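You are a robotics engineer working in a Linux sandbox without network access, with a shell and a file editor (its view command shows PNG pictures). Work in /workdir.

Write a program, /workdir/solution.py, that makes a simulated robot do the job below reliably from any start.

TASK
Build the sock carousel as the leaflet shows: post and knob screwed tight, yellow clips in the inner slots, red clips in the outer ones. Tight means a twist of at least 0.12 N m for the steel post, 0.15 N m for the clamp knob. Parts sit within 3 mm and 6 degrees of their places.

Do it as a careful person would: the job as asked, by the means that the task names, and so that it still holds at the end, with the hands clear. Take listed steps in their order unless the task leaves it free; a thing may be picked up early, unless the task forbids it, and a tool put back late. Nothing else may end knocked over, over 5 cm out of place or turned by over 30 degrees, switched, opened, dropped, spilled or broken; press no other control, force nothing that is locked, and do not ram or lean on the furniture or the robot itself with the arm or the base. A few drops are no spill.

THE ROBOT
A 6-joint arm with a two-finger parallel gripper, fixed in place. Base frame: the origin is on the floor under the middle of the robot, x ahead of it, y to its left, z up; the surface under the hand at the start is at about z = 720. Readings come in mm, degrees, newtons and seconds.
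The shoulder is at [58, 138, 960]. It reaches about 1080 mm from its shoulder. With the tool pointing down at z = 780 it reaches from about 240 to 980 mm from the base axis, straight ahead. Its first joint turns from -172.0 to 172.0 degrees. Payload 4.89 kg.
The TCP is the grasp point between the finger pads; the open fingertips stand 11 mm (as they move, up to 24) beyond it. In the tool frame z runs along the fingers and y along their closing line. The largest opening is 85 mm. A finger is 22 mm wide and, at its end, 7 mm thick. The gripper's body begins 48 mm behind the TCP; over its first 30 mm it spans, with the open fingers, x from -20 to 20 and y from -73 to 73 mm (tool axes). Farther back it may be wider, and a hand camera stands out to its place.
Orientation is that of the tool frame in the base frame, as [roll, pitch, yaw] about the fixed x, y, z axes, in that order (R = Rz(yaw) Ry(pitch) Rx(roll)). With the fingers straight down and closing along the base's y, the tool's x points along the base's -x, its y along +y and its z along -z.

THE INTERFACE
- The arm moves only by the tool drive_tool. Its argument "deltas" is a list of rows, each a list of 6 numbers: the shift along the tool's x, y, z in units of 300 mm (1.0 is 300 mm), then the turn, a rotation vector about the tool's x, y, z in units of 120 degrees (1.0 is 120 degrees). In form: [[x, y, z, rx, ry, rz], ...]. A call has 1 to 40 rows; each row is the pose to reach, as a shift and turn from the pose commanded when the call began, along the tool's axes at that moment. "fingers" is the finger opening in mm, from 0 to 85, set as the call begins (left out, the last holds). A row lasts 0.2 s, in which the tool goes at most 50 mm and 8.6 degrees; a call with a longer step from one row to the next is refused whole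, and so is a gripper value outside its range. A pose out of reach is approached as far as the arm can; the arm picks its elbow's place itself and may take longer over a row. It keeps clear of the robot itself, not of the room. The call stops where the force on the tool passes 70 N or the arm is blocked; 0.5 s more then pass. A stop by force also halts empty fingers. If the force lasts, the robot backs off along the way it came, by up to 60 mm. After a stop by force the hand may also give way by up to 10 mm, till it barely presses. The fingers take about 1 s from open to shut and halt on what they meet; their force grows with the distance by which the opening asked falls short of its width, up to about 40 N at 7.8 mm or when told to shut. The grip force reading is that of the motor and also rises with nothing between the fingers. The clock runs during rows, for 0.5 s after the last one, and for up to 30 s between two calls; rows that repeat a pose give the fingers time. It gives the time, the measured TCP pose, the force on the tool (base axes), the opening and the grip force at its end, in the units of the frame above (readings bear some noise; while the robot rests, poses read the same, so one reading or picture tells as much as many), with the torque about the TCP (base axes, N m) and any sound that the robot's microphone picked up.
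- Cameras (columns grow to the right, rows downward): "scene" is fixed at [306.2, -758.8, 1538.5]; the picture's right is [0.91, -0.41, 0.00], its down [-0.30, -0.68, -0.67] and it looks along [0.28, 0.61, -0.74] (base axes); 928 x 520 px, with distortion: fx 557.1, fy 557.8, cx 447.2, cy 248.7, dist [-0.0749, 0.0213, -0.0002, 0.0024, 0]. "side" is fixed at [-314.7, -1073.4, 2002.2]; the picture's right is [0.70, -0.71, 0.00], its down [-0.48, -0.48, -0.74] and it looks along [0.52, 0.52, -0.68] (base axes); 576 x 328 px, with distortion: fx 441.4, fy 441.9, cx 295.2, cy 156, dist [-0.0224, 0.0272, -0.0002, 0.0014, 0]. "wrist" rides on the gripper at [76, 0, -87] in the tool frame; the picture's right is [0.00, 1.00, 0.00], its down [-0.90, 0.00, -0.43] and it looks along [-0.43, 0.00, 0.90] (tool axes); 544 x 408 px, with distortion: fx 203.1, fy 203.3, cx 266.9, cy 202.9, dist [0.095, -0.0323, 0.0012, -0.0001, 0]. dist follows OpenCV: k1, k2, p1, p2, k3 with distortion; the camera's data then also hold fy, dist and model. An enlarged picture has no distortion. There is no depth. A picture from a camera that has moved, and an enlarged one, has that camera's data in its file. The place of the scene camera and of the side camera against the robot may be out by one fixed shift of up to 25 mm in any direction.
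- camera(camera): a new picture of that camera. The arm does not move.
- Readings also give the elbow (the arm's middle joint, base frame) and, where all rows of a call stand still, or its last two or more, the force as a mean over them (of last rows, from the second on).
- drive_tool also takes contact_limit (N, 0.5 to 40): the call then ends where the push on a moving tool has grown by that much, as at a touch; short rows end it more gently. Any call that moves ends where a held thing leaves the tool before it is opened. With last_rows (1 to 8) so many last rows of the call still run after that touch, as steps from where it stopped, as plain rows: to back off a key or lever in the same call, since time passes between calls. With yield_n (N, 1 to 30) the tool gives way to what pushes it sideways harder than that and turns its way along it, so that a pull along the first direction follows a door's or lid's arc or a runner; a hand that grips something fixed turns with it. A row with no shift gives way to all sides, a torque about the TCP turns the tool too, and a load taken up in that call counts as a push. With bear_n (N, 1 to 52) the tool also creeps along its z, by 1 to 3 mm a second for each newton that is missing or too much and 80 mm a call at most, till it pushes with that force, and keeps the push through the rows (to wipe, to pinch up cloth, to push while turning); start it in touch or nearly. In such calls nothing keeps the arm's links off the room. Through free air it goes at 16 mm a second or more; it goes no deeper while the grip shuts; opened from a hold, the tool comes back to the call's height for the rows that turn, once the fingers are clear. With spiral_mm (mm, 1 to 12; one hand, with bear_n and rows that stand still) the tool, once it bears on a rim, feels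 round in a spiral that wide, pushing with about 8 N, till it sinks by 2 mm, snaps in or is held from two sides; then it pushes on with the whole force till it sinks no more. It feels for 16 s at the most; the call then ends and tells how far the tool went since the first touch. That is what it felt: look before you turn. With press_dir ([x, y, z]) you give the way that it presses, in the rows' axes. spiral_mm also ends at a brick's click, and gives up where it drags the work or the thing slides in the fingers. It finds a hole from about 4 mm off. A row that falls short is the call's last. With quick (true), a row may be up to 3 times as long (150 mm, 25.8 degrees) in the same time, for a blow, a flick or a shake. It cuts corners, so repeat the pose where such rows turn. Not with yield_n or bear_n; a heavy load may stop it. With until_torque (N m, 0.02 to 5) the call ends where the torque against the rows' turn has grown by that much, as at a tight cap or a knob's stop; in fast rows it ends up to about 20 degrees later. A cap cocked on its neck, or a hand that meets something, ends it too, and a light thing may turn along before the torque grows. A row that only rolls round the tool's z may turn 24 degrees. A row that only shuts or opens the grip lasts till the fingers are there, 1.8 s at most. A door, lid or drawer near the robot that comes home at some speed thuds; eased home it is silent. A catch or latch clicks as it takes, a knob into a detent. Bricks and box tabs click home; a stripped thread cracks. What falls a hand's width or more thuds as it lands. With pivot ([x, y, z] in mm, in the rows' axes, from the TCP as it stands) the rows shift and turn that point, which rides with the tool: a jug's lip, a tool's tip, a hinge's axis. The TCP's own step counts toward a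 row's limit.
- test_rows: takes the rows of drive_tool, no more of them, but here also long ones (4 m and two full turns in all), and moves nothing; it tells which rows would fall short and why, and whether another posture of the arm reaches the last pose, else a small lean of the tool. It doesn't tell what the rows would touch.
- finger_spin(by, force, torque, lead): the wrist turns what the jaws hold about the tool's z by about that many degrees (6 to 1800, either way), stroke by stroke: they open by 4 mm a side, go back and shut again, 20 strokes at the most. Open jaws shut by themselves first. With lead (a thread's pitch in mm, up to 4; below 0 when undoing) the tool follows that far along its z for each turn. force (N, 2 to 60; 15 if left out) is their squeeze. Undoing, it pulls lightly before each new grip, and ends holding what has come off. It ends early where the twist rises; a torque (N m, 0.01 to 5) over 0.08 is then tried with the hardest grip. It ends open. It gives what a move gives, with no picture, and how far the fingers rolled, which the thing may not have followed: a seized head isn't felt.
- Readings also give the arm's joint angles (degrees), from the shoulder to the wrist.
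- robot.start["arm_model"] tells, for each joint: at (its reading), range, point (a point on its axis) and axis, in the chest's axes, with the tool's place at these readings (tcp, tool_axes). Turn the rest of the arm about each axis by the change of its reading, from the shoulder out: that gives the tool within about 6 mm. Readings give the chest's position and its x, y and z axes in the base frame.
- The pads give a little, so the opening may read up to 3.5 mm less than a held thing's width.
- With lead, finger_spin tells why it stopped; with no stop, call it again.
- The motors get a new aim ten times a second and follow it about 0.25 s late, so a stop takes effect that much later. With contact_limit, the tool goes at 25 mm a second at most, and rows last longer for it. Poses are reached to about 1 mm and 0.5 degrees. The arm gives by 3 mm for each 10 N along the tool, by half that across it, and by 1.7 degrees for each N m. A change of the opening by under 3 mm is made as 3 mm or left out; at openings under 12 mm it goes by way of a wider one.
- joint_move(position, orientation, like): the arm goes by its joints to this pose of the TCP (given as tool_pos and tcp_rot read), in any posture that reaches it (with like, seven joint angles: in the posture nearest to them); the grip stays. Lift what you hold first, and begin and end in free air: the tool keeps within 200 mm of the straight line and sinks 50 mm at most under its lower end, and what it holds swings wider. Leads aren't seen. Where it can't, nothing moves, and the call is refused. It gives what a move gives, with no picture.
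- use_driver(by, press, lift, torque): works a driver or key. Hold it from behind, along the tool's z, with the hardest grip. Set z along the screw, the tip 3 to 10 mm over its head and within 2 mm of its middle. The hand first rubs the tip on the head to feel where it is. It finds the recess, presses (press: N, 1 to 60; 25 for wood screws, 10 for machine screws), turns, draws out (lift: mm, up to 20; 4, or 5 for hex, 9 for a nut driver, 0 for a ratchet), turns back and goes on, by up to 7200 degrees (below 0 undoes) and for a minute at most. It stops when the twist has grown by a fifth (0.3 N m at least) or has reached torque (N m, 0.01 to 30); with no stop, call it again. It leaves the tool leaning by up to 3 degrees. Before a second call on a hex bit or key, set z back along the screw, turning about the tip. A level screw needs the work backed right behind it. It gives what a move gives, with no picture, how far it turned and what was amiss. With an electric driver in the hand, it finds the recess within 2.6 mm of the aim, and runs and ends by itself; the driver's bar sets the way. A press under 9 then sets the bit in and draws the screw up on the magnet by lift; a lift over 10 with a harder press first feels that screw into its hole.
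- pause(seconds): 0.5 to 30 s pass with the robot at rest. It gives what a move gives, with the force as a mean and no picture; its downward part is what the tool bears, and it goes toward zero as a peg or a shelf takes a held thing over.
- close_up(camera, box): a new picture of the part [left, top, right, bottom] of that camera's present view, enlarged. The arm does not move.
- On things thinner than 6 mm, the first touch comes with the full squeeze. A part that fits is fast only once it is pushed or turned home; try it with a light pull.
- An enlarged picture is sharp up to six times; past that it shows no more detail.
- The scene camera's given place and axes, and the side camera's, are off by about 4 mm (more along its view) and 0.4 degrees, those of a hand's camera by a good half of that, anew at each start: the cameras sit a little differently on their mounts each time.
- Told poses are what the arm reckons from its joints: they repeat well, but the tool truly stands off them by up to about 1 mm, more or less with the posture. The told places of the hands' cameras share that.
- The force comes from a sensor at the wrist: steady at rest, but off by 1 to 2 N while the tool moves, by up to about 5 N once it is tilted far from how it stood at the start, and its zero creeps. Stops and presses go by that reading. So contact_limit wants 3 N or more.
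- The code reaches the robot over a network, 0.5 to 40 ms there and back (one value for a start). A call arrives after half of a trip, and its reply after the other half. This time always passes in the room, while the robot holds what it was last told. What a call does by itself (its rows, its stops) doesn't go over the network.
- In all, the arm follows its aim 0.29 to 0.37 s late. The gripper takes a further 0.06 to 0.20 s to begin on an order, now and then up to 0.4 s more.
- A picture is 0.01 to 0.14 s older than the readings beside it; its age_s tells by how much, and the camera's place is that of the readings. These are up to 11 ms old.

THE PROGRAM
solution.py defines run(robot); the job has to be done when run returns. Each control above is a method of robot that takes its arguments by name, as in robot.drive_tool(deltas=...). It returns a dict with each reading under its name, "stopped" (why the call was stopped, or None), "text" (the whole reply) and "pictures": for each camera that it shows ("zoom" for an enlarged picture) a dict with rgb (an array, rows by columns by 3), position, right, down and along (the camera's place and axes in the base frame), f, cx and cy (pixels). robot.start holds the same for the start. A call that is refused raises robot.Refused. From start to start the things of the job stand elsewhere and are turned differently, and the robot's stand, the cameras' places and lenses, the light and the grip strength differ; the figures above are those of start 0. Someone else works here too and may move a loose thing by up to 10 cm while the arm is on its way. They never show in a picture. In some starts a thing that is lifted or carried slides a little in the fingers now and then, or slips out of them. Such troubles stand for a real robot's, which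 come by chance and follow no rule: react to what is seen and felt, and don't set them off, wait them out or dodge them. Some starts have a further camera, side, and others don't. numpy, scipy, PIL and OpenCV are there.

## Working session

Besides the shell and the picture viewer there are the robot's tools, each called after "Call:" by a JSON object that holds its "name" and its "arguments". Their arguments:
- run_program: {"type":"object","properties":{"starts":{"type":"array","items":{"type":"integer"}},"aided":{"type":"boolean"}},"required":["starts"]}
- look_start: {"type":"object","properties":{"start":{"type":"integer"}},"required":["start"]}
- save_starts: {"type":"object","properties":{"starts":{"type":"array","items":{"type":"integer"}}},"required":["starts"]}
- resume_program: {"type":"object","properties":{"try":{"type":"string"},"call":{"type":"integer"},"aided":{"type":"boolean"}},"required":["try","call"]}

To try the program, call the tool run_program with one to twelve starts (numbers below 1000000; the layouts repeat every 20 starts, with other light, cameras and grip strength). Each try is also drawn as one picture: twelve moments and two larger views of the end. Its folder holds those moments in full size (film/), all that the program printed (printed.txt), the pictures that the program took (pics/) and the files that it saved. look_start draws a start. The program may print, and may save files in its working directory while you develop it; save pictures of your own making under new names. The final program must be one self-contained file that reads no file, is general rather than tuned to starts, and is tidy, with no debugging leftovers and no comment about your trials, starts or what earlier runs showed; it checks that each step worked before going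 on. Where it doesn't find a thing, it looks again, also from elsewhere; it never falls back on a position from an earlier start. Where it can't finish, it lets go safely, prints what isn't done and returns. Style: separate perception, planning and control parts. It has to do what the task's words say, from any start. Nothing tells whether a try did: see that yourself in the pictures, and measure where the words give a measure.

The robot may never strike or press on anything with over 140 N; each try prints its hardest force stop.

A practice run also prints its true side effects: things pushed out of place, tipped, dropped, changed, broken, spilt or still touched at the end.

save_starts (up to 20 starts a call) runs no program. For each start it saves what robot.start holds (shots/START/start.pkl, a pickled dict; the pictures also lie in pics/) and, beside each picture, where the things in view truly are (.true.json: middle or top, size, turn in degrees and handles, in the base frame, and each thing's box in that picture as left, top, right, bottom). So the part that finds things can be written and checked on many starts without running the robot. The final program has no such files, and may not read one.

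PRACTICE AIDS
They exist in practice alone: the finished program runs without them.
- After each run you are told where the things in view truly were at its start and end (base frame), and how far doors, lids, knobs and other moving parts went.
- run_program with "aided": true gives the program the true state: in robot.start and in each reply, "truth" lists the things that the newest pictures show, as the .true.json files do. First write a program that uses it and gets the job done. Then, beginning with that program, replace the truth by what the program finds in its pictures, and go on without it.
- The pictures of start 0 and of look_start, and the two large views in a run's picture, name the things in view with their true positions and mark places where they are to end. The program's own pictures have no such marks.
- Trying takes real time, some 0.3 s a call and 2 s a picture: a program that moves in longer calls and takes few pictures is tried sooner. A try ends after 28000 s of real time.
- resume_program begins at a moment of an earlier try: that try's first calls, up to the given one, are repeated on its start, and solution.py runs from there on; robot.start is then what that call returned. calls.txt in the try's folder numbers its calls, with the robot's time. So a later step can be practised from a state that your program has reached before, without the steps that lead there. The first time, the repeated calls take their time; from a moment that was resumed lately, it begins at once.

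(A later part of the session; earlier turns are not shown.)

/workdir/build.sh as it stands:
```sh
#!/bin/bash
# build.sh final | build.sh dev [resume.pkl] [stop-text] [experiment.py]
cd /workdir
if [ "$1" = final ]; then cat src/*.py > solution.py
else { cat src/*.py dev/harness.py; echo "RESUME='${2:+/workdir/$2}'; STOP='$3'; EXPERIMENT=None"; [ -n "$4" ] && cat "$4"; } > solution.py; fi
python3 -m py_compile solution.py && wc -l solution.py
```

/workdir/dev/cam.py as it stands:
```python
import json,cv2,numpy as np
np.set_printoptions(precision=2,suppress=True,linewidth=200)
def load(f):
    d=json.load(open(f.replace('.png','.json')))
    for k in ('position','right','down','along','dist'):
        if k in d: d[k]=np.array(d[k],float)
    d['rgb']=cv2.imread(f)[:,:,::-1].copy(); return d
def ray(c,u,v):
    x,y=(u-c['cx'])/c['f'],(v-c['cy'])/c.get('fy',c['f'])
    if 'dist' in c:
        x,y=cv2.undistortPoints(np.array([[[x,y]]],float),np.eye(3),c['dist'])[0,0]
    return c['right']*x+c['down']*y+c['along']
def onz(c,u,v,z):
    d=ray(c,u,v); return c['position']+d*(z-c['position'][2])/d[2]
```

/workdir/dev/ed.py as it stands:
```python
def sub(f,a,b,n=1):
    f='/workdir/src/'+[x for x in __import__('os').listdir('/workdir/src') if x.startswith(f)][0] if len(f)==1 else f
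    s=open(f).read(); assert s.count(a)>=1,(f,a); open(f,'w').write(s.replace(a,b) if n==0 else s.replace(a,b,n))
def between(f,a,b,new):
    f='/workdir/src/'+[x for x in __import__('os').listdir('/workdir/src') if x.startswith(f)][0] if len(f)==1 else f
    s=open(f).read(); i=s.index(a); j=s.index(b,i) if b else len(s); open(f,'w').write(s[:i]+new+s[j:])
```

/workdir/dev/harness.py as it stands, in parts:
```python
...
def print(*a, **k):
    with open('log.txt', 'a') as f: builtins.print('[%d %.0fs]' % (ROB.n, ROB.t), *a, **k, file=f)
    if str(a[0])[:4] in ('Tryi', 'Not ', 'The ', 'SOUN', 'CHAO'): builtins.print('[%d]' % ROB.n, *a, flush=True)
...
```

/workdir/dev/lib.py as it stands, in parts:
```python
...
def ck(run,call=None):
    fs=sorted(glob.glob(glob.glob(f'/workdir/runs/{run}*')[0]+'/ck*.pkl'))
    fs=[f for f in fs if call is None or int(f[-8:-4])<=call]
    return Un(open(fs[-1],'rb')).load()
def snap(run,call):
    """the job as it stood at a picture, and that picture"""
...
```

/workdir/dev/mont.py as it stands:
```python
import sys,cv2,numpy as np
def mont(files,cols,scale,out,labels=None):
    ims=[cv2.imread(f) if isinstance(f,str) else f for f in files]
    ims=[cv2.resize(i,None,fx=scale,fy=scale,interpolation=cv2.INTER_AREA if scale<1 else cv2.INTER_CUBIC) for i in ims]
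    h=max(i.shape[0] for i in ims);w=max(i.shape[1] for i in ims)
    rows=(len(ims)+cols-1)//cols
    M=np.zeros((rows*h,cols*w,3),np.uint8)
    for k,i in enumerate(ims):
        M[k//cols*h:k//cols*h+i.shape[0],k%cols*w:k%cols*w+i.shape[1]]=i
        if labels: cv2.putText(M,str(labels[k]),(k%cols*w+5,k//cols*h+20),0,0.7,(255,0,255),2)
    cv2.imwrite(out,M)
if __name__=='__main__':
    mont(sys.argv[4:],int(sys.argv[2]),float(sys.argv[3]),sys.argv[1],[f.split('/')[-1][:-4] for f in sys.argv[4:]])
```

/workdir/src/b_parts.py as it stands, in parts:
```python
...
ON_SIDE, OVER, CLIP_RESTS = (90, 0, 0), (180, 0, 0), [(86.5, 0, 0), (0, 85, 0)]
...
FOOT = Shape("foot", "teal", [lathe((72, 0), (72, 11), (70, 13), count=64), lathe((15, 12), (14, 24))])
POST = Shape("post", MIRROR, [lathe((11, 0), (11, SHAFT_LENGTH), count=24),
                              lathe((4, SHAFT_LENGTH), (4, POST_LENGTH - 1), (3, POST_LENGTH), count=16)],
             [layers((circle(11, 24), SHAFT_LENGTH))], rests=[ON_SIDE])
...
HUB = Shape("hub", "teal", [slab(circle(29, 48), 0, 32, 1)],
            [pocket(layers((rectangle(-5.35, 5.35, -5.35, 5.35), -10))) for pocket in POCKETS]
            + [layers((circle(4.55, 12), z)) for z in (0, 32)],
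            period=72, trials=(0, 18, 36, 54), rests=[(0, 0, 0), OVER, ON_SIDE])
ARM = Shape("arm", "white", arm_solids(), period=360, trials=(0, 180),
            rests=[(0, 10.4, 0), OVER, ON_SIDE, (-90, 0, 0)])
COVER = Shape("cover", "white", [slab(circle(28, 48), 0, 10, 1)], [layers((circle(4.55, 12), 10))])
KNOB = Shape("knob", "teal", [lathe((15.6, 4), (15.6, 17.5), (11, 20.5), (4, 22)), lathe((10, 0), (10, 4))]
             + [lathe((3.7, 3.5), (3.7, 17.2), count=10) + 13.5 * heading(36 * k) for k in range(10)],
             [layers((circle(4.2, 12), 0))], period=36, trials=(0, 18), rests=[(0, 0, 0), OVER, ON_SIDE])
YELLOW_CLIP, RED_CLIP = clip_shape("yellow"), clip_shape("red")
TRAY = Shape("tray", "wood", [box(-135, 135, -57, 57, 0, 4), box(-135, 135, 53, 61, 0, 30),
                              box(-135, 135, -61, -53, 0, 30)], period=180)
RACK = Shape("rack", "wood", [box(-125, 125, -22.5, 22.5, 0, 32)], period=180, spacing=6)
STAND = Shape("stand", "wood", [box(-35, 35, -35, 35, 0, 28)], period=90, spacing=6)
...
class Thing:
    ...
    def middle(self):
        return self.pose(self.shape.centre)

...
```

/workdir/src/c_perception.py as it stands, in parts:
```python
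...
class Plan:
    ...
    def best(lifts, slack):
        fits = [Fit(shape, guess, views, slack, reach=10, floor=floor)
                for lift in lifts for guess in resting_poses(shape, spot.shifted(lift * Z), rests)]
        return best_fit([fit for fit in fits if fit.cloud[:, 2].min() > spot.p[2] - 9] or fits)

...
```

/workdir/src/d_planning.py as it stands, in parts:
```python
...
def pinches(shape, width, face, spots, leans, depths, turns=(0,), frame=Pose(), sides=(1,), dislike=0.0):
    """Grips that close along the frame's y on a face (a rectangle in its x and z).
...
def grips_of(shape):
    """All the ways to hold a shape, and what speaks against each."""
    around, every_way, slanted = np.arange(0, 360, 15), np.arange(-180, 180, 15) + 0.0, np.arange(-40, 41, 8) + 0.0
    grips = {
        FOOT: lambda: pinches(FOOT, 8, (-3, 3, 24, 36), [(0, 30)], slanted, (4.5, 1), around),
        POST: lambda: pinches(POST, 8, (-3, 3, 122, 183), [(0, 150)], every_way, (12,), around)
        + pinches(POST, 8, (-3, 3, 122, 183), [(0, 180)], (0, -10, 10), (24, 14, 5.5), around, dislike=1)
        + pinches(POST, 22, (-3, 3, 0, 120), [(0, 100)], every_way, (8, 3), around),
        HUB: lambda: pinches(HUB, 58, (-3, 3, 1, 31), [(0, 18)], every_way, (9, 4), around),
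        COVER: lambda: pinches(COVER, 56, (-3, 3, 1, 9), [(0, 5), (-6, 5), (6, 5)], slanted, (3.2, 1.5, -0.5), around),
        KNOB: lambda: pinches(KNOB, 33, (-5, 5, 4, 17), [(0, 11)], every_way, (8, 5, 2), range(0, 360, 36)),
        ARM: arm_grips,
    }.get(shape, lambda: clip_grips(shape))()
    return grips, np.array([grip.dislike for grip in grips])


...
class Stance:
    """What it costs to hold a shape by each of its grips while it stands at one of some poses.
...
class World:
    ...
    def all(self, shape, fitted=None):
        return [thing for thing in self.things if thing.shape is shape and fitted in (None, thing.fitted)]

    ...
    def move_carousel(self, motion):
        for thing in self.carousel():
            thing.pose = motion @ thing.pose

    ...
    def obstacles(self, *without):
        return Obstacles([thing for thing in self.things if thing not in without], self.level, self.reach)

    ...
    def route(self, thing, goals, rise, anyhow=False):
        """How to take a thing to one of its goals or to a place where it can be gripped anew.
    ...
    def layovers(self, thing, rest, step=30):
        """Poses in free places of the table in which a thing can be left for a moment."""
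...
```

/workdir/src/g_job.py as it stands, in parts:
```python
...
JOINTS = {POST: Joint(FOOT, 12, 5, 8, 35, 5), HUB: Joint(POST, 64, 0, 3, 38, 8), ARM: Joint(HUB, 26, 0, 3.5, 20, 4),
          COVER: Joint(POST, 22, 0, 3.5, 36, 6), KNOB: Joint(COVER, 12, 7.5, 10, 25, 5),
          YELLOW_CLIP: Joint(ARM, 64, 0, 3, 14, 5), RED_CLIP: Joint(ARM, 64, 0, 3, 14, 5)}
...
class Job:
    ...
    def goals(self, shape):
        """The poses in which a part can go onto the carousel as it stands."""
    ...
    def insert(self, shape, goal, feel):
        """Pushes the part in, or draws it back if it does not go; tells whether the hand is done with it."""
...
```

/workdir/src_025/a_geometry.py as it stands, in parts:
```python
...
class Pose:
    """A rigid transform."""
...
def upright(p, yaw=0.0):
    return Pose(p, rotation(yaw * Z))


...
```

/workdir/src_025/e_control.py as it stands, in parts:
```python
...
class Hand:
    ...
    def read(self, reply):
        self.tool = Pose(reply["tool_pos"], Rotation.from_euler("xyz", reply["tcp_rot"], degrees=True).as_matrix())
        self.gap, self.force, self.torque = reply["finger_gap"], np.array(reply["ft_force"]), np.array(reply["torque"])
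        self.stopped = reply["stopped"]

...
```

```bash
cd /workdir && cat > /tmp/t.py <<'E'
exec(open('/workdir/dev/lib.py').read())
def show(job,thing,anyhow=False):
    w=job.world; t=time.process_time(); r=w.route(thing,job.goals(thing.shape),JOINTS[thing.shape].rise,anyhow); t=time.process_time()-t
    if r is None: return 'None %.1fs'%t
    a,b=thing.pose@r.grip.tool,r.goal@r.grip.tool
    return 'c%.0f w%d lean %.0f/%.0f %s %.1fs'%(r.cost,r.grip.width,180-a.tilt,180-b.tilt,'final' if r.final else 'via tilt %.0f'%r.goal.tilt,t)
job,v=snap('021_start63',668); w=job.world
print(len(grips_of(RED_CLIP)[0]))
clip=w.all(RED_CLIP,fitted=False)[0]; print(clip.pose.p,show(job,clip),[ (t.pose.p,t.pose.yaw) for t in w.all(RACK)],w.all(FOOT)[0].pose.p)
w.move_carousel(Pose((-33,140,0))); print('moved',show(job,clip))
for p in ((700,-280),(690,-365),(900,-100)):
  for rest in RED_CLIP.rests[1:]:
    out=[]
    for yaw in (0,45,90,200):
        clip.pose=upright((*p,w.level),yaw)@rest; out.append(show(job,clip))
    print(p,'%.0f'%rest.tilt,' | '.join(out))
for run,call,shape in (('020_start51',None,KNOB),('020_start51',None,HUB)):
    import re
    L=[l for l in open(glob.glob('/workdir/runs/'+run)[0]+'/log.txt') if 'STEP fit the '+shape.name in l][0]
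    job=ck(run,int(L[1:].split()[0])); w=job.world; th=w.all(shape,False)[0]; p=th.pose.p[:2].copy()
    for rest in shape.rests:
        out=[]
        for yaw in (0,60,120,200):
            th.pose=upright((*p,w.level),yaw)@rest; s=show(job,th); out.append(s if s[0]!='N' else 'ANY '+show(job,th,True))
        print(shape.name,p.round(),'%.0f'%rest.tilt,' | '.join(out))
E
python3 /tmp/t.py
```

```text
428
[ 694.59 -283.28  727.69] c10 w16 lean 26/26 via tilt 86 3.8s [(array([ 643.2 , -324.5 ,  718.82]), -2.0843410652021217), (array([ 694.09, -411.44,  719.95]), 0.5762266936134083)] [677.77 -98.88 718.14]
moved c5 w16 lean 4/3 via tilt 86 3.6s
(700, -280) 86 c4 w16 lean 3/3 via tilt 86 3.4s | c4 w16 lean 3/3 via tilt 86 3.1s | None 0.2s | c3 w16 lean 3/3 via tilt 86 3.0s
(700, -280) 85 c5 w10 lean 5/5 via tilt 85 3.4s | c13 w18 lean 55/30 final 0.1s | c3 w18 lean 0/0 via tilt 85 3.4s | c4 w10 lean 5/5 via tilt 85 3.0s
(700, -280) 0 c1 w18 lean 0/0 final 0.0s | c1 w18 lean 0/0 final 0.0s | c1 w18 lean 0/0 final 0.0s | c1 w18 lean 0/0 final 0.0s
(700, -280) 180 c19 w10 lean 68/27 via tilt 85 3.4s | None 3.4s | None 3.5s | c20 w10 lean 45/50 via tilt 85 3.3s
(690, -365) 86 c4 w16 lean 3/3 via tilt 86 3.0s | None 0.1s | None 0.1s | None 0.1s
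(690, -365) 85 None 0.1s | None 0.1s | c6 w10 lean 17/17 via tilt 85 3.2s | None 0.1s
(690, -365) 0 c1 w18 lean 0/0 final 0.0s | c1 w18 lean 0/0 final 0.1s | c1 w18 lean 0/0 final 0.0s | c1 w18 lean 0/0 final 0.0s
(690, -365) 180 c19 w10 lean 68/27 via tilt 85 3.6s | c18 w10 lean 68/27 via tilt 85 3.2s | c19 w10 lean 45/50 via tilt 85 3.4s | None 3.6s
(900, -100) 86 None 0.1s | None 0.0s | None 0.0s | c4 w26 lean 2/2 via tilt 86 3.5s
(900, -100) 85 c3 w10 lean 5/5 via tilt 85 3.0s | c3 w10 lean 5/5 via tilt 85 2.9s | c4 w18 lean 10/10 via tilt 85 3.1s | c3 w18 lean 0/0 via tilt 85 3.2s
(900, -100) 0 c1 w18 lean 0/0 final 0.0s | c1 w18 lean 0/0 final 0.0s | c1 w18 lean 0/0 final 0.1s | c1 w18 lean 0/0 final 0.0s
(900, -100) 180 None 3.3s | c15 w10 lean 45/50 via tilt 85 3.3s | None 3.2s | None 3.2s
knob [ 770. -346.] 0 c1 w33 lean 0/0 final 0.3s | c1 w33 lean 0/0 final 0.1s | c1 w33 lean 0/0 final 0.2s | c1 w33 lean 0/0 final 0.1s
knob [ 770. -346.] 180 ANY None 2.1s | ANY None 2.3s | ANY None 2.3s | ANY None 2.3s
knob [ 770. -346.] 90 c6 w33 lean 18/18 via tilt 90 2.1s | c13 w33 lean 23/23 via tilt 90 2.1s | c6 w33 lean 18/18 via tilt 90 2.0s | c23 w33 lean 35/60 final 0.7s
hub [ 611. -161.] 0 c0 w58 lean 0/0 final 0.1s | c0 w58 lean 0/0 final 0.0s | c0 w58 lean 0/0 final 0.0s | c0 w58 lean 0/0 final 0.0s
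hub [ 611. -161.] 180 c11 w58 lean 60/30 via tilt 90 0.2s | c11 w58 lean 45/45 via tilt 90 0.2s | c13 w58 lean 45/47 via tilt 90 0.3s | c11 w58 lean 30/60 via tilt 90 0.3s
hub [ 611. -161.] 90 c10 w58 lean 60/30 final 0.0s | c10 w58 lean 45/45 final 0.0s | c13 w58 lean 47/45 final 0.0s | c11 w58 lean 45/45 final 0.0s
```

```bash
cd /workdir && python3 - <<'E'
import sys; sys.path.insert(0,'/workdir/dev')
from ed import *
sub('d','''        KNOB: lambda: pinches(KNOB, 33, (-5, 5, 4, 17), [(0, 11)], every_way, (8, 5, 2), range(0, 360, 36)),
''','''        KNOB: lambda: pinches(KNOB, 33, (-5, 5, 4, 17), [(0, 11)], every_way, (8, 5, 2), range(0, 360, 36))
        + pinches(KNOB, 34.5, (-5, 5, 4, 17), [(0, 11)], every_way, (5, 2), range(18, 360, 36), dislike=2),
''')
E
sed -i 's/^for p in ((700.*/for p in ():/' /tmp/t.py; python3 /tmp/t.py | grep knob
```

```text
knob [ 770. -346.] 0 c1 w33 lean 0/0 final 0.3s | c1 w33 lean 0/0 final 0.1s | c1 w33 lean 0/0 final 0.2s | c1 w33 lean 0/0 final 0.1s
knob [ 770. -346.] 180 ANY None 2.3s | ANY None 2.2s | ANY None 2.4s | ANY None 2.5s
knob [ 770. -346.] 90 c2 w34 lean 0/0 via tilt 90 1.8s | c13 w33 lean 23/23 via tilt 90 2.1s | c6 w33 lean 18/18 via tilt 90 2.1s | c23 w33 lean 35/60 final 1.0s
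```

```bash
cd /workdir && cat > /tmp/t2.py <<'E'
exec(open('/workdir/dev/lib.py').read())
L=[l for l in open('/workdir/runs/020_start51/log.txt') if 'STEP fit the knob' in l][0]
job=ck('020_start51',int(L[1:].split()[0])); w=job.world; th=w.all(KNOB,False)[0]
print(w.all(FOOT)[0].pose.p,[(t.shape.name,t.middle.round()) for t in w.things if t.shape in (RACK,STAND,TRAY)])
ob=w.obstacles(th); G=grips_of(KNOB)[0]
def leans(st,poses):
    ok=collections.Counter()
    for n,g in enumerate(G):
        if st.bound[n].min()<np.inf:
            c,o,p=st.best(n)
            if c<np.inf: t=p@g.tool; ok[(round(180-t.tilt), 'up' if t.R[2,0]>0 else 'dn')]+=1
    return sorted(ok.items())
lay=w.layovers(th,KNOB.rests[2],90); print([p.p.round() for p in lay])
for name,poses in (('over here',[upright((*th.pose.p[:2],w.level),0)@KNOB.rests[1]]),('over free',[upright((*lay[0].p[:2],w.level))@KNOB.rests[1]]),('side',lay[:4]),('goal',job.goals(KNOB))):
    print(name,leans(Stance(KNOB,poses,ob),poses))
E
python3 /tmp/t2.py
```

```text
[809.45 -88.49 719.85] [('tray', array([781., 111., 734.])), ('rack', array([ 675., -485.,  735.])), ('rack', array([ 769., -409.,  737.])), ('stand', array([ 927., -614.,  733.]))]
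[array([570., 326., 736.]), array([559., 315., 736.]), array([570., 304., 736.]), array([581., 315., 736.]), array([ 570., -259.,  736.]), array([ 559., -270.,  736.]), array([ 570., -281.,  736.]), array([ 581., -270.,  736.])]
over here [((0, 'dn'), 2), ((0, 'up'), 11), ((15, 'dn'), 4), ((15, 'up'), 6)]
over free [((0, 'dn'), 2), ((0, 'up'), 46), ((15, 'dn'), 36), ((15, 'up'), 38), ((30, 'dn'), 34), ((30, 'up'), 38), ((45, 'up'), 19)]
side [((0, 'dn'), 4), ((15, 'dn'), 4), ((15, 'up'), 4), ((18, 'dn'), 4), ((18, 'up'), 4), ((23, 'dn'), 8), ((23, 'up'), 8), ((30, 'dn'), 4), ((30, 'up'), 4), ((35, 'dn'), 4), ((35, 'up'), 4), ((45, 'dn'), 4), ((45, 'up'), 4), ((60, 'up'), 4)]
goal [((0, 'dn'), 50), ((15, 'dn'), 40), ((15, 'up'), 40), ((30, 'dn'), 40), ((30, 'up'), 40), ((45, 'dn'), 20), ((45, 'up'), 20), ((60, 'dn'), 20), ((60, 'up'), 10)]
```

```bash
cd /workdir && python3 - <<'E'
import sys; sys.path.insert(0,'/workdir/dev')
from ed import *
between('d','LAYOVERS = {',None,'''LAYOVERS = {POST: [(0, 0, 0)], HUB: [(0, 0, 0), ON_SIDE, OVER], ARM: [(0, 10.4, 0), (0, -90, 0)], COVER: [(0, 0, 0)],
            KNOB: [(0, 0, 0), ON_SIDE, OVER], YELLOW_CLIP: CLIP_RESTS, RED_CLIP: CLIP_RESTS}
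''')
E
python3 /tmp/t.py | grep knob; ./build.sh dev
```

```text
knob [ 770. -346.] 0 c1 w33 lean 0/0 final 0.3s | c1 w33 lean 0/0 final 0.1s | c1 w33 lean 0/0 final 0.2s | c1 w33 lean 0/0 final 0.1s
knob [ 770. -346.] 180 ANY c1 w33 lean 0/0 via tilt 180 2.4s | ANY c1 w33 lean 0/0 via tilt 180 2.4s | ANY c1 w33 lean 0/0 via tilt 180 2.6s | ANY c1 w33 lean 0/0 via tilt 180 2.7s
knob [ 770. -346.] 90 c2 w34 lean 0/0 via tilt 90 2.1s | c13 w33 lean 23/23 via tilt 90 2.4s | c6 w33 lean 18/18 via tilt 90 2.3s | c23 w33 lean 35/60 final 1.1s
2258 solution.py
```

Call:
{"name": "run_program", "arguments": {"starts": [80,81,82,83,84,85,86,87,88,89,90,91]}}

```text
start 80: the program ran to its end; ended at 759 s after 398 calls; force stops 0; side effects: none; picture: runs/026_start80/film.png
truly, at the start (base frame, mm): carousel foot middle [673.0, -218.0, 738.0], turned -30.0 degrees; pocketed hub middle [440.0, -103.0, 736.0], turned -111.0 degrees; white carousel arm middle [385.0, 173.0, 726.0], turned 72.0 degrees; white carousel arm middle [480.0, 234.0, 739.0], turned -69.0 degrees; white carousel arm middle [740.0, 28.0, 726.0], turned 95.0 degrees; white carousel arm middle [615.0, 39.0, 726.0], turned 17.0 degrees; white carousel arm middle [586.0, 303.0, 730.0], turned 108.0 degrees; round hub cover middle [421.0, 18.0, 725.0], turned 33.0 degrees; yellow sock clip middle [464.0, -382.0, 764.0], turned -90.0 degrees; yellow sock clip middle [514.0, -382.0, 764.0], turned -90.0 degrees; yellow sock clip middle [564.0, -382.0, 764.0], turned -90.0 degrees; yellow sock clip middle [614.0, -381.0, 764.0], turned -90.0 degrees; yellow sock clip middle [664.0, -381.0, 764.0], turned -90.0 degrees; red sock clip middle [409.0, -457.0, 764.0], turned -91.0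 degrees; red sock clip middle [459.0, -459.0, 764.0], turned -91.0 degrees; red sock clip middle [509.0, -460.0, 764.0], turned -91.0 degrees
truly, at the end (base frame, mm): carousel foot middle [644.0, -104.0, 738.0], turned -31.0 degrees; pocketed hub middle [644.0, -104.0, 880.0], turned -114.0 degrees; white carousel arm middle [600.0, -28.0, 888.0], turned 120.0 degrees; white carousel arm middle [635.0, -192.0, 888.0], turned -96.0 degrees; white carousel arm middle [704.0, -39.0, 888.0], turned 48.0 degrees; white carousel arm middle [725.0, -141.0, 888.0], turned -24.0 degrees; white carousel arm middle [558.0, -123.0, 888.0], turned -168.0 degrees; round hub cover middle [644.0, -104.0, 911.0], turned 34.0 degrees; yellow sock clip middle [635.0, -189.0, 880.0], turned -97.0 degrees; yellow sock clip middle [701.0, -42.0, 880.0], turned 48.0 degrees; yellow sock clip middle [602.0, -31.0, 880.0], turned -60.0 degrees; yellow sock clip middle [561.0, -122.0, 880.0], turned 12.0 degrees; yellow sock clip middle [722.0, -139.0, 880.0], turned -25.0 degrees; red sock clip middle [739.0, -1.0, 880.0], turned 48.0 degrees; red sock clip middle [630.0, -243.0, 880.0], turned -96.0 degrees; red sock clip middle [575.0, 17.0, 880.0], turned -60.0 degrees
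[398] The carousel is built.

start 81: the program ran to its end; ended at 666 s after 348 calls; force stops 0; side effects: none; picture: runs/026_start81/film.png
truly, at the start (base frame, mm): carousel foot middle [861.0, -129.0, 738.0], turned -79.0 degrees; pocketed hub middle [701.0, -94.0, 736.0], turned 54.0 degrees; white carousel arm middle [628.0, 335.0, 730.0], turned 80.0 degrees; white carousel arm middle [674.0, 175.0, 743.0], turned -118.0 degrees; white carousel arm middle [797.0, 21.0, 726.0], turned -177.0 degrees; white carousel arm middle [770.0, 186.0, 742.0], turned -108.0 degrees; white carousel arm middle [1021.0, 114.0, 726.0], turned -156.0 degrees; round hub cover middle [607.0, -309.0, 725.0], turned 54.0 degrees; yellow sock clip middle [691.0, -274.0, 764.0], turned -98.0 degrees; yellow sock clip middle [741.0, -281.0, 764.0], turned -98.0 degrees; yellow sock clip middle [790.0, -288.0, 764.0], turned -98.0 degrees; yellow sock clip middle [840.0, -295.0, 764.0], turned -98.0 degrees; yellow sock clip middle [889.0, -302.0, 764.0], turned -98.0 degrees; red sock clip middle [598.0, -429.0, 764.0], turned -81.0 degrees; red sock clip middle [647.0, -422.0, 764.0], turned -81.0 degrees; red sock clip middle [697.0, -414.0, 764.0], turned -81.0 degrees
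truly, at the end (base frame, mm): carousel foot middle [796.0, -166.0, 738.0], turned -79.0 degrees; pocketed hub middle [796.0, -166.0, 880.0], turned 31.0 degrees; white carousel arm middle [854.0, -99.0, 888.0], turned 49.0 degrees; white carousel arm middle [751.0, -89.0, 888.0], turned 121.0 degrees; white carousel arm middle [710.0, -185.0, 888.0], turned -167.0 degrees; white carousel arm middle [877.0, -200.0, 888.0], turned -23.0 degrees; white carousel arm middle [787.0, -253.0, 888.0], turned -95.0 degrees; round hub cover middle [796.0, -166.0, 911.0], turned 79.0 degrees; yellow sock clip middle [691.0, -274.0, 764.0], turned -98.0 degrees; yellow sock clip middle [788.0, -250.0, 880.0], turned -95.0 degrees; yellow sock clip middle [790.0, -288.0, 764.0], turned -98.0 degrees; yellow sock clip middle [840.0, -294.0, 764.0], turned -98.0 degrees; yellow sock clip middle [889.0, -302.0, 764.0], turned -98.0 degrees; red sock clip middle [598.0, -429.0, 764.0], turned -81.0 degrees; red sock clip middle [647.0, -422.0, 764.0], turned -81.0 degrees; red sock clip middle [697.0, -414.0, 764.0], turned -81.0 degrees
[344] Trying again, since there is no clear way.
[344] Trying again, since there is no clear way.
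[344] Trying again, since there is no clear way.
[344] Trying again, since there is no clear way.
[344] Trying again, since there is no clear way.
[344] Trying again, since there is no clear way.
[344] Trying again, since there is no clear way.
[348] Not done: fit the yellow clip (4), fit the red clip (5), check the carousel (1)

start 82: the program ran to its end; ended at 862 s after 480 calls; force stops 0; side effects: none; picture: runs/026_start82/film.png
truly, at the start (base frame, mm): carousel foot middle [623.0, -214.0, 738.0], turned 88.0 degrees; pocketed hub middle [472.0, -125.0, 736.0], turned -127.0 degrees; white carousel arm middle [431.0, 194.0, 753.0], turned -47.0 degrees; white carousel arm middle [829.0, 114.0, 726.0], turned 117.0 degrees; white carousel arm middle [723.0, -45.0, 726.0], turned -104.0 degrees; white carousel arm middle [594.0, 240.0, 736.0], turned 120.0 degrees; white carousel arm middle [598.0, -33.0, 726.0], turned -42.0 degrees; round hub cover middle [791.0, -243.0, 725.0], turned -123.0 degrees; yellow sock clip middle [433.0, -336.0, 764.0], turned -102.0 degrees; yellow sock clip middle [482.0, -347.0, 764.0], turned -102.0 degrees; yellow sock clip middle [531.0, -357.0, 764.0], turned -102.0 degrees; yellow sock clip middle [580.0, -367.0, 764.0], turned -102.0 degrees; yellow sock clip middle [629.0, -377.0, 764.0], turned -102.0 degrees; red sock clip middle [504.0, -450.0, 764.0], turned -92.0 degrees; red sock clip middle [554.0, -452.0, 764.0], turned -92.0 degrees; red sock clip middle [604.0, -454.0, 764.0], turned -92.0 degrees
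truly, at the end (base frame, mm): carousel foot middle [662.0, -123.0, 738.0], turned 78.0 degrees; pocketed hub middle [662.0, -123.0, 880.0], turned -131.0 degrees; white carousel arm middle [574.0, -115.0, 888.0], turned 174.0 degrees; white carousel arm middle [738.0, -78.0, 888.0], turned 31.0 degrees; white carousel arm middle [628.0, -205.0, 888.0], turned -113.0 degrees; white carousel arm middle [643.0, -37.0, 888.0], turned 103.0 degrees; white carousel arm middle [729.0, -182.0, 888.0], turned -41.0 degrees; round hub cover middle [661.0, -124.0, 911.0], turned -141.0 degrees; yellow sock clip middle [726.0, -179.0, 880.0], turned -42.0 degrees; yellow sock clip middle [644.0, -40.0, 880.0], turned -77.0 degrees; yellow sock clip middle [629.0, -201.0, 880.0], turned -113.0 degrees; yellow sock clip middle [578.0, -115.0, 880.0], turned 174.0 degrees; yellow sock clip middle [736.0, -80.0, 880.0], turned -150.0 degrees; red sock clip middle [607.0, -252.0, 880.0], turned -113.0 degrees; red sock clip middle [632.0, 13.0, 880.0], turned -77.0 degrees; red sock clip middle [768.0, -216.0, 880.0], turned -41.0 degrees
[480] The carousel is built.

start 83: the program ran to its end; ended at 770 s after 438 calls; force stops 0; side effects: none; picture: runs/026_start83/film.png
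truly, at the start (base frame, mm): carousel foot middle [680.0, -99.0, 738.0], turned -117.0 degrees; pocketed hub middle [590.0, 61.0, 736.0], turned -150.0 degrees; white carousel arm middle [463.0, 202.0, 726.0], turned 76.0 degrees; white carousel arm middle [566.0, 314.0, 742.0], turned 102.0 degrees; white carousel arm middle [680.0, 328.0, 735.0], turned 77.0 degrees; white carousel arm middle [761.0, 112.0, 726.0], turned 167.0 degrees; white carousel arm middle [759.0, 316.0, 736.0], turned 118.0 degrees; round hub cover middle [695.0, -247.0, 725.0], turned -11.0 degrees; yellow sock clip middle [544.0, -321.0, 764.0], turned -92.0 degrees; yellow sock clip middle [594.0, -323.0, 764.0], turned -92.0 degrees; yellow sock clip middle [644.0, -325.0, 764.0], turned -92.0 degrees; yellow sock clip middle [694.0, -327.0, 764.0], turned -92.0 degrees; yellow sock clip middle [744.0, -329.0, 764.0], turned -92.0 degrees; red sock clip middle [595.0, -412.0, 764.0], turned -89.0 degrees; red sock clip middle [645.0, -412.0, 764.0], turned -89.0 degrees; red sock clip middle [695.0, -411.0, 764.0], turned -89.0 degrees
truly, at the end (base frame, mm): carousel foot middle [679.0, -99.0, 738.0], turned -117.0 degrees; pocketed hub middle [679.0, -99.0, 880.0], turned 168.0 degrees; white carousel arm middle [756.0, -144.0, 888.0], turned -30.0 degrees; white carousel arm middle [644.0, -18.0, 888.0], turned 113.0 degrees; white carousel arm middle [661.0, -186.0, 888.0], turned -102.0 degrees; white carousel arm middle [591.0, -108.0, 888.0], turned -174.0 degrees; white carousel arm middle [746.0, -41.0, 888.0], turned 41.0 degrees; round hub cover middle [679.0, -99.0, 911.0], turned 26.0 degrees; yellow sock clip middle [661.0, -183.0, 880.0], turned -102.0 degrees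; yellow sock clip middle [744.0, -43.0, 880.0], turned 42.0 degrees; yellow sock clip middle [595.0, -108.0, 880.0], turned -174.0 degrees; yellow sock clip middle [753.0, -143.0, 880.0], turned 150.0 degrees; yellow sock clip middle [645.0, -22.0, 880.0], turned -67.0 degrees; red sock clip middle [623.0, 29.0, 880.0], turned -66.0 degrees; red sock clip middle [540.0, -113.0, 880.0], turned 6.0 degrees; red sock clip middle [800.0, -171.0, 880.0], turned -30.0 degrees
[438] The carousel is built.

start 84: the program ran to its end; ended at 861 s after 452 calls; force stops 0; side effects: none; picture: runs/026_start84/film.png
truly, at the start (base frame, mm): carousel foot middle [758.0, -163.0, 738.0], turned 66.0 degrees; pocketed hub middle [577.0, 103.0, 736.0], turned 80.0 degrees; white carousel arm middle [563.0, 9.0, 726.0], turned 2.0 degrees; white carousel arm middle [741.0, 6.0, 726.0], turned -10.0 degrees; white carousel arm middle [764.0, 279.0, 742.0], turned -82.0 degrees; white carousel arm middle [539.0, 274.0, 741.0], turned 69.0 degrees; white carousel arm middle [870.0, 127.0, 726.0], turned 85.0 degrees; round hub cover middle [608.0, -209.0, 725.0], turned -11.0 degrees; yellow sock clip middle [571.0, -335.0, 764.0], turned -88.0 degrees; yellow sock clip middle [621.0, -333.0, 764.0], turned -88.0 degrees; yellow sock clip middle [671.0, -331.0, 764.0], turned -88.0 degrees; yellow sock clip middle [721.0, -329.0, 764.0], turned -88.0 degrees; yellow sock clip middle [771.0, -327.0, 764.0], turned -88.0 degrees; red sock clip middle [569.0, -400.0, 764.0], turned -91.0 degrees; red sock clip middle [619.0, -401.0, 764.0], turned -91.0 degrees; red sock clip middle [669.0, -402.0, 764.0], turned -91.0 degrees
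truly, at the end (base frame, mm): carousel foot middle [704.0, -120.0, 738.0], turned 66.0 degrees; pocketed hub middle [704.0, -120.0, 880.0], turned 30.0 degrees; white carousel arm middle [694.0, -208.0, 888.0], turned -97.0 degrees; white carousel arm middle [784.0, -156.0, 888.0], turned -24.0 degrees; white carousel arm middle [617.0, -139.0, 888.0], turned -168.0 degrees; white carousel arm middle [660.0, -43.0, 888.0], turned 120.0 degrees; white carousel arm middle [763.0, -54.0, 888.0], turned 48.0 degrees; round hub cover middle [704.0, -119.0, 911.0], turned 11.0 degrees; yellow sock clip middle [694.0, -204.0, 880.0], turned -97.0 degrees; yellow sock clip middle [760.0, -57.0, 880.0], turned 48.0 degrees; yellow sock clip middle [621.0, -137.0, 880.0], turned 12.0 degrees; yellow sock clip middle [782.0, -156.0, 880.0], turned 156.0 degrees; yellow sock clip middle [662.0, -46.0, 880.0], turned -60.0 degrees; red sock clip middle [687.0, -259.0, 880.0], turned -97.0 degrees; red sock clip middle [798.0, -16.0, 880.0], turned 48.0 degrees; red sock clip middle [567.0, -149.0, 880.0], turned 12.0 degrees
[217] Trying again, since the fingers did not get hold of the cover.
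[452] The carousel is built.

start 85: the program ran to its end; ended at 700 s after 387 calls; force stops 0; side effects: none; picture: runs/026_start85/film.png
truly, at the start (base frame, mm): carousel foot middle [907.0, -211.0, 738.0], turned 127.0 degrees; pocketed hub middle [725.0, -3.0, 736.0], turned -96.0 degrees; white carousel arm middle [677.0, 151.0, 742.0], turned -80.0 degrees; white carousel arm middle [730.0, 160.0, 742.0], turned -80.0 degrees; white carousel arm middle [934.0, -22.0, 726.0], turned -162.0 degrees; white carousel arm middle [824.0, 209.0, 741.0], turned -96.0 degrees; white carousel arm middle [989.0, 218.0, 726.0], turned 47.0 degrees; round hub cover middle [986.0, -360.0, 725.0], turned -174.0 degrees; yellow sock clip middle [592.0, -357.0, 764.0], turned -95.0 degrees; yellow sock clip middle [642.0, -361.0, 764.0], turned -95.0 degrees; yellow sock clip middle [692.0, -365.0, 764.0], turned -95.0 degrees; yellow sock clip middle [742.0, -368.0, 764.0], turned -95.0 degrees; yellow sock clip middle [792.0, -372.0, 764.0], turned -95.0 degrees; red sock clip middle [594.0, -460.0, 764.0], turned -86.0 degrees; red sock clip middle [644.0, -456.0, 764.0], turned -86.0 degrees; red sock clip middle [694.0, -453.0, 764.0], turned -86.0 degrees
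truly, at the end (base frame, mm): carousel foot middle [779.0, -122.0, 738.0], turned 127.0 degrees; pocketed hub middle [779.0, -121.0, 880.0], turned -113.0 degrees; white carousel arm middle [771.0, -210.0, 887.0], turned -95.0 degrees; white carousel arm middle [838.0, -55.0, 887.0], turned 49.0 degrees; white carousel arm middle [861.0, -156.0, 887.0], turned -23.0 degrees; white carousel arm middle [734.0, -46.0, 887.0], turned 121.0 degrees; white carousel arm middle [693.0, -141.0, 887.0], turned -167.0 degrees; round hub cover middle [986.0, -360.0, 725.0], turned -174.0 degrees; yellow sock clip middle [592.0, -357.0, 764.0], turned -95.0 degrees; yellow sock clip middle [642.0, -361.0, 764.0], turned -95.0 degrees; yellow sock clip middle [692.0, -365.0, 764.0], turned -95.0 degrees; yellow sock clip middle [742.0, -368.0, 764.0], turned -95.0 degrees; yellow sock clip middle [792.0, -372.0, 764.0], turned -95.0 degrees; red sock clip middle [594.0, -460.0, 764.0], turned -86.0 degrees; red sock clip middle [644.0, -456.0, 764.0], turned -86.0 degrees; red sock clip middle [694.0, -453.0, 764.0], turned -86.0 degrees
[210] Trying again, since no cover can be picked up.
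[236] Trying again, since no cover can be picked up.
[262] Trying again, since no cover can be picked up.
[293] Trying again, since no cover can be picked up.
[324] Trying again, since no cover can be picked up.
[355] Trying again, since no cover can be picked up.
[386] Trying again, since no cover can be picked up.
[387] Not done: fit the cover (1), fit the knob (1), screw the knob tight (1), fit the yellow clip (5), fit the red clip (5), check the carousel (1)

start 86: the program ran to its end; ended at 870 s after 455 calls; force stops 0; side effects: none; picture: runs/026_start86/film.png
truly, at the start (base frame, mm): carousel foot middle [888.0, -176.0, 738.0], turned -21.0 degrees; pocketed hub middle [770.0, -330.0, 736.0], turned -174.0 degrees; white carousel arm middle [589.0, 108.0, 740.0], turned 66.0 degrees; white carousel arm middle [675.0, 191.0, 741.0], turned -103.0 degrees; white carousel arm middle [771.0, 224.0, 740.0], turned -76.0 degrees; white carousel arm middle [923.0, 27.0, 726.0], turned 102.0 degrees; white carousel arm middle [891.0, 195.0, 726.0], turned -67.0 degrees; round hub cover middle [618.0, -97.0, 725.0], turned 73.0 degrees; yellow sock clip middle [644.0, -433.0, 764.0], turned -90.0 degrees; yellow sock clip middle [694.0, -432.0, 764.0], turned -90.0 degrees; yellow sock clip middle [744.0, -432.0, 764.0], turned -90.0 degrees; yellow sock clip middle [794.0, -431.0, 764.0], turned -90.0 degrees; yellow sock clip middle [844.0, -431.0, 764.0], turned -90.0 degrees; red sock clip middle [593.0, -504.0, 764.0], turned -90.0 degrees; red sock clip middle [643.0, -504.0, 764.0], turned -90.0 degrees; red sock clip middle [693.0, -505.0, 764.0], turned -90.0 degrees
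truly, at the end (base frame, mm): carousel foot middle [750.0, -181.0, 738.0], turned -21.0 degrees; pocketed hub middle [749.0, -180.0, 880.0], turned 170.0 degrees; white carousel arm middle [734.0, -268.0, 888.0], turned -100.0 degrees; white carousel arm middle [813.0, -119.0, 888.0], turned 44.0 degrees; white carousel arm middle [662.0, -193.0, 888.0], turned -172.0 degrees; white carousel arm middle [827.0, -223.0, 888.0], turned -28.0 degrees; white carousel arm middle [711.0, -101.0, 888.0], turned 116.0 degrees; round hub cover middle [751.0, -181.0, 911.0], turned 74.0 degrees; yellow sock clip middle [734.0, -265.0, 880.0], turned -100.0 degrees; yellow sock clip middle [810.0, -122.0, 880.0], turned -136.0 degrees; yellow sock clip middle [665.0, -193.0, 880.0], turned -172.0 degrees; yellow sock clip middle [712.0, -104.0, 880.0], turned -64.0 degrees; yellow sock clip middle [825.0, -221.0, 880.0], turned -28.0 degrees; red sock clip middle [873.0, -248.0, 880.0], turned -28.0 degrees; red sock clip middle [724.0, -318.0, 880.0], turned -100.0 degrees; red sock clip middle [850.0, -85.0, 880.0], turned 44.0 degrees
[210] Trying again, since the fingers did not get hold of the arm.
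[455] The carousel is built.

start 87: the program ran to its end; ended at 804 s after 427 calls; force stops 0; side effects: none; picture: runs/026_start87/film.png
truly, at the start (base frame, mm): carousel foot middle [691.0, -170.0, 738.0], turned 81.0 degrees; pocketed hub middle [711.0, -30.0, 736.0], turned 159.0 degrees; white carousel arm middle [589.0, 36.0, 738.0], turned -93.0 degrees; white carousel arm middle [468.0, 114.0, 742.0], turned -87.0 degrees; white carousel arm middle [389.0, 58.0, 736.0], turned 126.0 degrees; white carousel arm middle [510.0, -84.0, 726.0], turned -68.0 degrees; white carousel arm middle [771.0, 202.0, 726.0], turned -53.0 degrees; round hub cover middle [685.0, -375.0, 725.0], turned -11.0 degrees; yellow sock clip middle [398.0, -351.0, 764.0], turned -90.0 degrees; yellow sock clip middle [448.0, -351.0, 764.0], turned -90.0 degrees; yellow sock clip middle [498.0, -351.0, 764.0], turned -90.0 degrees; yellow sock clip middle [548.0, -352.0, 764.0], turned -90.0 degrees; yellow sock clip middle [598.0, -352.0, 764.0], turned -90.0 degrees; red sock clip middle [516.0, -460.0, 764.0], turned -87.0 degrees; red sock clip middle [566.0, -457.0, 764.0], turned -87.0 degrees; red sock clip middle [616.0, -454.0, 764.0], turned -87.0 degrees
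truly, at the end (base frame, mm): carousel foot middle [691.0, -170.0, 738.0], turned 81.0 degrees; pocketed hub middle [691.0, -169.0, 880.0], turned 170.0 degrees; white carousel arm middle [676.0, -257.0, 888.0], turned -100.0 degrees; white carousel arm middle [754.0, -108.0, 888.0], turned 44.0 degrees; white carousel arm middle [652.0, -90.0, 888.0], turned 116.0 degrees; white carousel arm middle [769.0, -211.0, 888.0], turned -28.0 degrees; white carousel arm middle [603.0, -182.0, 888.0], turned -172.0 degrees; round hub cover middle [692.0, -170.0, 911.0], turned 8.0 degrees; yellow sock clip middle [677.0, -253.0, 880.0], turned -100.0 degrees; yellow sock clip middle [751.0, -110.0, 880.0], turned 44.0 degrees; yellow sock clip middle [607.0, -182.0, 880.0], turned 8.0 degrees; yellow sock clip middle [766.0, -209.0, 880.0], turned -28.0 degrees; yellow sock clip middle [653.0, -93.0, 880.0], turned -64.0 degrees; red sock clip middle [667.0, -307.0, 880.0], turned -100.0 degrees; red sock clip middle [792.0, -72.0, 880.0], turned 44.0 degrees; red sock clip middle [629.0, -44.0, 880.0], turned -64.0 degrees
[427] The carousel is built.

start 88: the program ran to its end; ended at 791 s after 436 calls; force stops 0; side effects: none; picture: runs/026_start88/film.png
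truly, at the start (base frame, mm): carousel foot middle [704.0, -154.0, 738.0], turned 71.0 degrees; pocketed hub middle [652.0, 21.0, 736.0], turned 56.0 degrees; white carousel arm middle [565.0, 271.0, 743.0], turned 112.0 degrees; white carousel arm middle [451.0, 188.0, 726.0], turned -97.0 degrees; white carousel arm middle [671.0, 257.0, 737.0], turned -101.0 degrees; white carousel arm middle [786.0, 49.0, 726.0], turned -29.0 degrees; white carousel arm middle [837.0, 230.0, 726.0], turned -78.0 degrees; round hub cover middle [533.0, 9.0, 725.0], turned 90.0 degrees; yellow sock clip middle [443.0, -325.0, 764.0], turned -88.0 degrees; yellow sock clip middle [493.0, -324.0, 764.0], turned -88.0 degrees; yellow sock clip middle [543.0, -322.0, 764.0], turned -88.0 degrees; yellow sock clip middle [593.0, -321.0, 764.0], turned -88.0 degrees; yellow sock clip middle [643.0, -319.0, 764.0], turned -88.0 degrees; red sock clip middle [533.0, -409.0, 764.0], turned -84.0 degrees; red sock clip middle [583.0, -404.0, 764.0], turned -84.0 degrees; red sock clip middle [633.0, -399.0, 764.0], turned -84.0 degrees
truly, at the end (base frame, mm): carousel foot middle [704.0, -154.0, 738.0], turned 71.0 degrees; pocketed hub middle [704.0, -154.0, 880.0], turned 30.0 degrees; white carousel arm middle [660.0, -78.0, 888.0], turned 120.0 degrees; white carousel arm middle [618.0, -173.0, 888.0], turned -168.0 degrees; white carousel arm middle [763.0, -88.0, 888.0], turned 48.0 degrees; white carousel arm middle [785.0, -189.0, 888.0], turned -24.0 degrees; white carousel arm middle [695.0, -242.0, 888.0], turned -96.0 degrees; round hub cover middle [704.0, -155.0, 911.0], turned 79.0 degrees; yellow sock clip middle [696.0, -239.0, 880.0], turned -96.0 degrees; yellow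 sock clip middle [621.0, -172.0, 880.0], turned 12.0 degrees; yellow sock clip middle [662.0, -80.0, 880.0], turned -60.0 degrees; yellow sock clip middle [782.0, -187.0, 880.0], turned -24.0 degrees; yellow sock clip middle [761.0, -91.0, 880.0], turned -132.0 degrees; red sock clip middle [797.0, -49.0, 880.0], turned 48.0 degrees; red sock clip middle [690.0, -293.0, 880.0], turned -96.0 degrees; red sock clip middle [833.0, -210.0, 880.0], turned -23.0 degrees
[80] Trying again, since the fingers did not get hold of the hub.
[436] The carousel is built.

start 89: the program ran to its end; ended at 991 s after 543 calls; force stops 0; side effects: none; picture: runs/026_start89/film.png
truly, at the start (base frame, mm): carousel foot middle [764.0, -247.0, 738.0], turned 43.0 degrees; pocketed hub middle [577.0, -113.0, 736.0], turned 65.0 degrees; white carousel arm middle [771.0, -32.0, 726.0], turned 15.0 degrees; white carousel arm middle [580.0, -7.0, 726.0], turned 159.0 degrees; white carousel arm middle [894.0, 2.0, 726.0], turned -91.0 degrees; white carousel arm middle [592.0, 284.0, 726.0], turned -72.0 degrees; white carousel arm middle [832.0, 204.0, 738.0], turned 179.0 degrees; round hub cover middle [546.0, -402.0, 725.0], turned 92.0 degrees; yellow sock clip middle [624.0, -410.0, 764.0], turned -97.0 degrees; yellow sock clip middle [674.0, -416.0, 764.0], turned -97.0 degrees; yellow sock clip middle [723.0, -422.0, 764.0], turned -97.0 degrees; yellow sock clip middle [773.0, -428.0, 764.0], turned -97.0 degrees; yellow sock clip middle [823.0, -434.0, 764.0], turned -97.0 degrees; red sock clip middle [576.0, -512.0, 764.0], turned -91.0 degrees; red sock clip middle [626.0, -513.0, 764.0], turned -91.0 degrees; red sock clip middle [676.0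, -513.0, 764.0], turned -91.0 degrees
truly, at the end (base frame, mm): carousel foot middle [750.0, -166.0, 738.0], turned 46.0 degrees; pocketed hub middle [750.0, -166.0, 880.0], turned 101.0 degrees; white carousel arm middle [830.0, -204.0, 888.0], turned -25.0 degrees; white carousel arm middle [707.0, -89.0, 888.0], turned 119.0 degrees; white carousel arm middle [810.0, -102.0, 888.0], turned 47.0 degrees; white carousel arm middle [738.0, -254.0, 888.0], turned -97.0 degrees; white carousel arm middle [662.0, -183.0, 888.0], turned -169.0 degrees; round hub cover middle [750.0, -166.0, 911.0], turned 114.0 degrees; yellow sock clip middle [827.0, -202.0, 880.0], turned -25.0 degrees; yellow sock clip middle [709.0, -92.0, 880.0], turned -61.0 degrees; yellow sock clip middle [666.0, -183.0, 880.0], turned -169.0 degrees; yellow sock clip middle [808.0, -104.0, 880.0], turned 46.0 degrees; yellow sock clip middle [738.0, -250.0, 880.0], turned -97.0 degrees; red sock clip middle [877.0, -225.0, 880.0], turned -25.0 degrees; red sock clip middle [731.0, -305.0, 880.0], turned -98.0 degrees; red sock clip middle [845.0, -64.0, 880.0], turned 47.0 degrees
[56] Trying again, since the fingers did not get hold of the foot.
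[417] Trying again, since the yellow clip has left the fingers.
[543] The carousel is built.

start 90: the program ran to its end; ended at 802 s after 426 calls; force stops 0; side effects: none; picture: runs/026_start90/film.png
truly, at the start (base frame, mm): carousel foot middle [750.0, -123.0, 738.0], turned 117.0 degrees; pocketed hub middle [587.0, -103.0, 736.0], turned 145.0 degrees; white carousel arm middle [509.0, 376.0, 726.0], turned -80.0 degrees; white carousel arm middle [630.0, 291.0, 736.0], turned 116.0 degrees; white carousel arm middle [794.0, 79.0, 726.0], turned -28.0 degrees; white carousel arm middle [585.0, 57.0, 726.0], turned 162.0 degrees; white carousel arm middle [881.0, 170.0, 726.0], turned -167.0 degrees; round hub cover middle [433.0, -215.0, 725.0], turned 136.0 degrees; yellow sock clip middle [457.0, -321.0, 764.0], turned -88.0 degrees; yellow sock clip middle [507.0, -320.0, 764.0], turned -88.0 degrees; yellow sock clip middle [557.0, -318.0, 764.0], turned -88.0 degrees; yellow sock clip middle [607.0, -316.0, 764.0], turned -88.0 degrees; yellow sock clip middle [657.0, -314.0, 764.0], turned -88.0 degrees; red sock clip middle [498.0, -385.0, 764.0], turned -89.0 degrees; red sock clip middle [548.0, -384.0, 764.0], turned -89.0 degrees; red sock clip middle [598.0, -384.0, 764.0], turned -89.0 degrees
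truly, at the end (base frame, mm): carousel foot middle [719.0, -91.0, 738.0], turned 117.0 degrees; pocketed hub middle [720.0, -91.0, 880.0], turned -180.0 degrees; white carousel arm middle [720.0, -179.0, 888.0], turned -90.0 degrees; white carousel arm middle [772.0, -19.0, 888.0], turned 54.0 degrees; white carousel arm middle [804.0, -118.0, 888.0], turned -18.0 degrees; white carousel arm middle [668.0, -19.0, 888.0], turned 126.0 degrees; white carousel arm middle [636.0, -118.0, 888.0], turned -162.0 degrees; round hub cover middle [719.0, -91.0, 911.0], turned 157.0 degrees; yellow sock clip middle [770.0, -23.0, 880.0], turned 54.0 degrees; yellow sock clip middle [720.0, -176.0, 880.0], turned -91.0 degrees; yellow sock clip middle [640.0, -117.0, 880.0], turned 18.0 degrees; yellow sock clip middle [670.0, -22.0, 880.0], turned -54.0 degrees; yellow sock clip middle [801.0, -117.0, 880.0], turned -18.0 degrees; red sock clip middle [853.0, -133.0, 880.0], turned -18.0 degrees; red sock clip middle [803.0, 22.0, 880.0], turned 54.0 degrees; red sock clip middle [721.0, -230.0, 880.0], turned -90.0 degrees
[426] The carousel is built.

start 91: the program ran to its end; ended at 1041 s after 604 calls; force stops 0; side effects: none; picture: runs/026_start91/film.png
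truly, at the start (base frame, mm): carousel foot middle [889.0, -157.0, 738.0], turned -94.0 degrees; pocketed hub middle [612.0, -161.0, 736.0], turned 58.0 degrees; white carousel arm middle [616.0, 129.0, 740.0], turned 51.0 degrees; white carousel arm middle [729.0, 134.0, 742.0], turned -99.0 degrees; white carousel arm middle [963.0, 95.0, 729.0], turned -13.0 degrees; white carousel arm middle [733.0, -224.0, 726.0], turned 130.0 degrees; white carousel arm middle [660.0, -35.0, 726.0], turned 169.0 degrees; round hub cover middle [850.0, -311.0, 725.0], turned -165.0 degrees; yellow sock clip middle [670.0, -404.0, 764.0], turned -93.0 degrees; yellow sock clip middle [720.0, -407.0, 764.0], turned -93.0 degrees; yellow sock clip middle [770.0, -409.0, 764.0], turned -93.0 degrees; yellow sock clip middle [820.0, -411.0, 764.0], turned -93.0 degrees; yellow sock clip middle [870.0, -413.0, 764.0], turned -93.0 degrees; red sock clip middle [583.0, -486.0, 764.0], turned -89.0 degrees; red sock clip middle [633.0, -485.0, 764.0], turned -89.0 degrees; red sock clip middle [683.0, -485.0, 764.0], turned -89.0 degrees
truly, at the end (base frame, mm): carousel foot middle [822.0, -70.0, 738.0], turned -108.0 degrees; pocketed hub middle [822.0, -70.0, 880.0], turned 26.0 degrees; white carousel arm middle [807.0, -157.0, 888.0], turned -100.0 degrees; white carousel arm middle [734.0, -83.0, 888.0], turned -171.0 degrees; white carousel arm middle [885.0, -8.0, 888.0], turned 44.0 degrees; white carousel arm middle [900.0, -112.0, 888.0], turned -28.0 degrees; white carousel arm middle [783.0, 9.0, 888.0], turned 116.0 degrees; round hub cover middle [821.0, -70.0, 911.0], turned -164.0 degrees; yellow sock clip middle [883.0, -10.0, 880.0], turned 44.0 degrees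; yellow sock clip middle [808.0, -154.0, 880.0], turned -100.0 degrees; yellow sock clip middle [738.0, -83.0, 880.0], turned 9.0 degrees; yellow sock clip middle [897.0, -110.0, 880.0], turned -28.0 degrees; yellow sock clip middle [785.0, 6.0, 880.0], turned -64.0 degrees; red sock clip middle [945.0, -136.0, 880.0], turned -28.0 degrees; red sock clip middle [922.0, 28.0, 880.0], turned 44.0 degrees; red sock clip middle [798.0, -207.0, 880.0], turned -99.0 degrees
[209] Trying again, since no arm can be picked up.
[268] Trying again, since no arm can be picked up.
[337] Trying again, since there is no clear way.
[604] The carousel is built.
```

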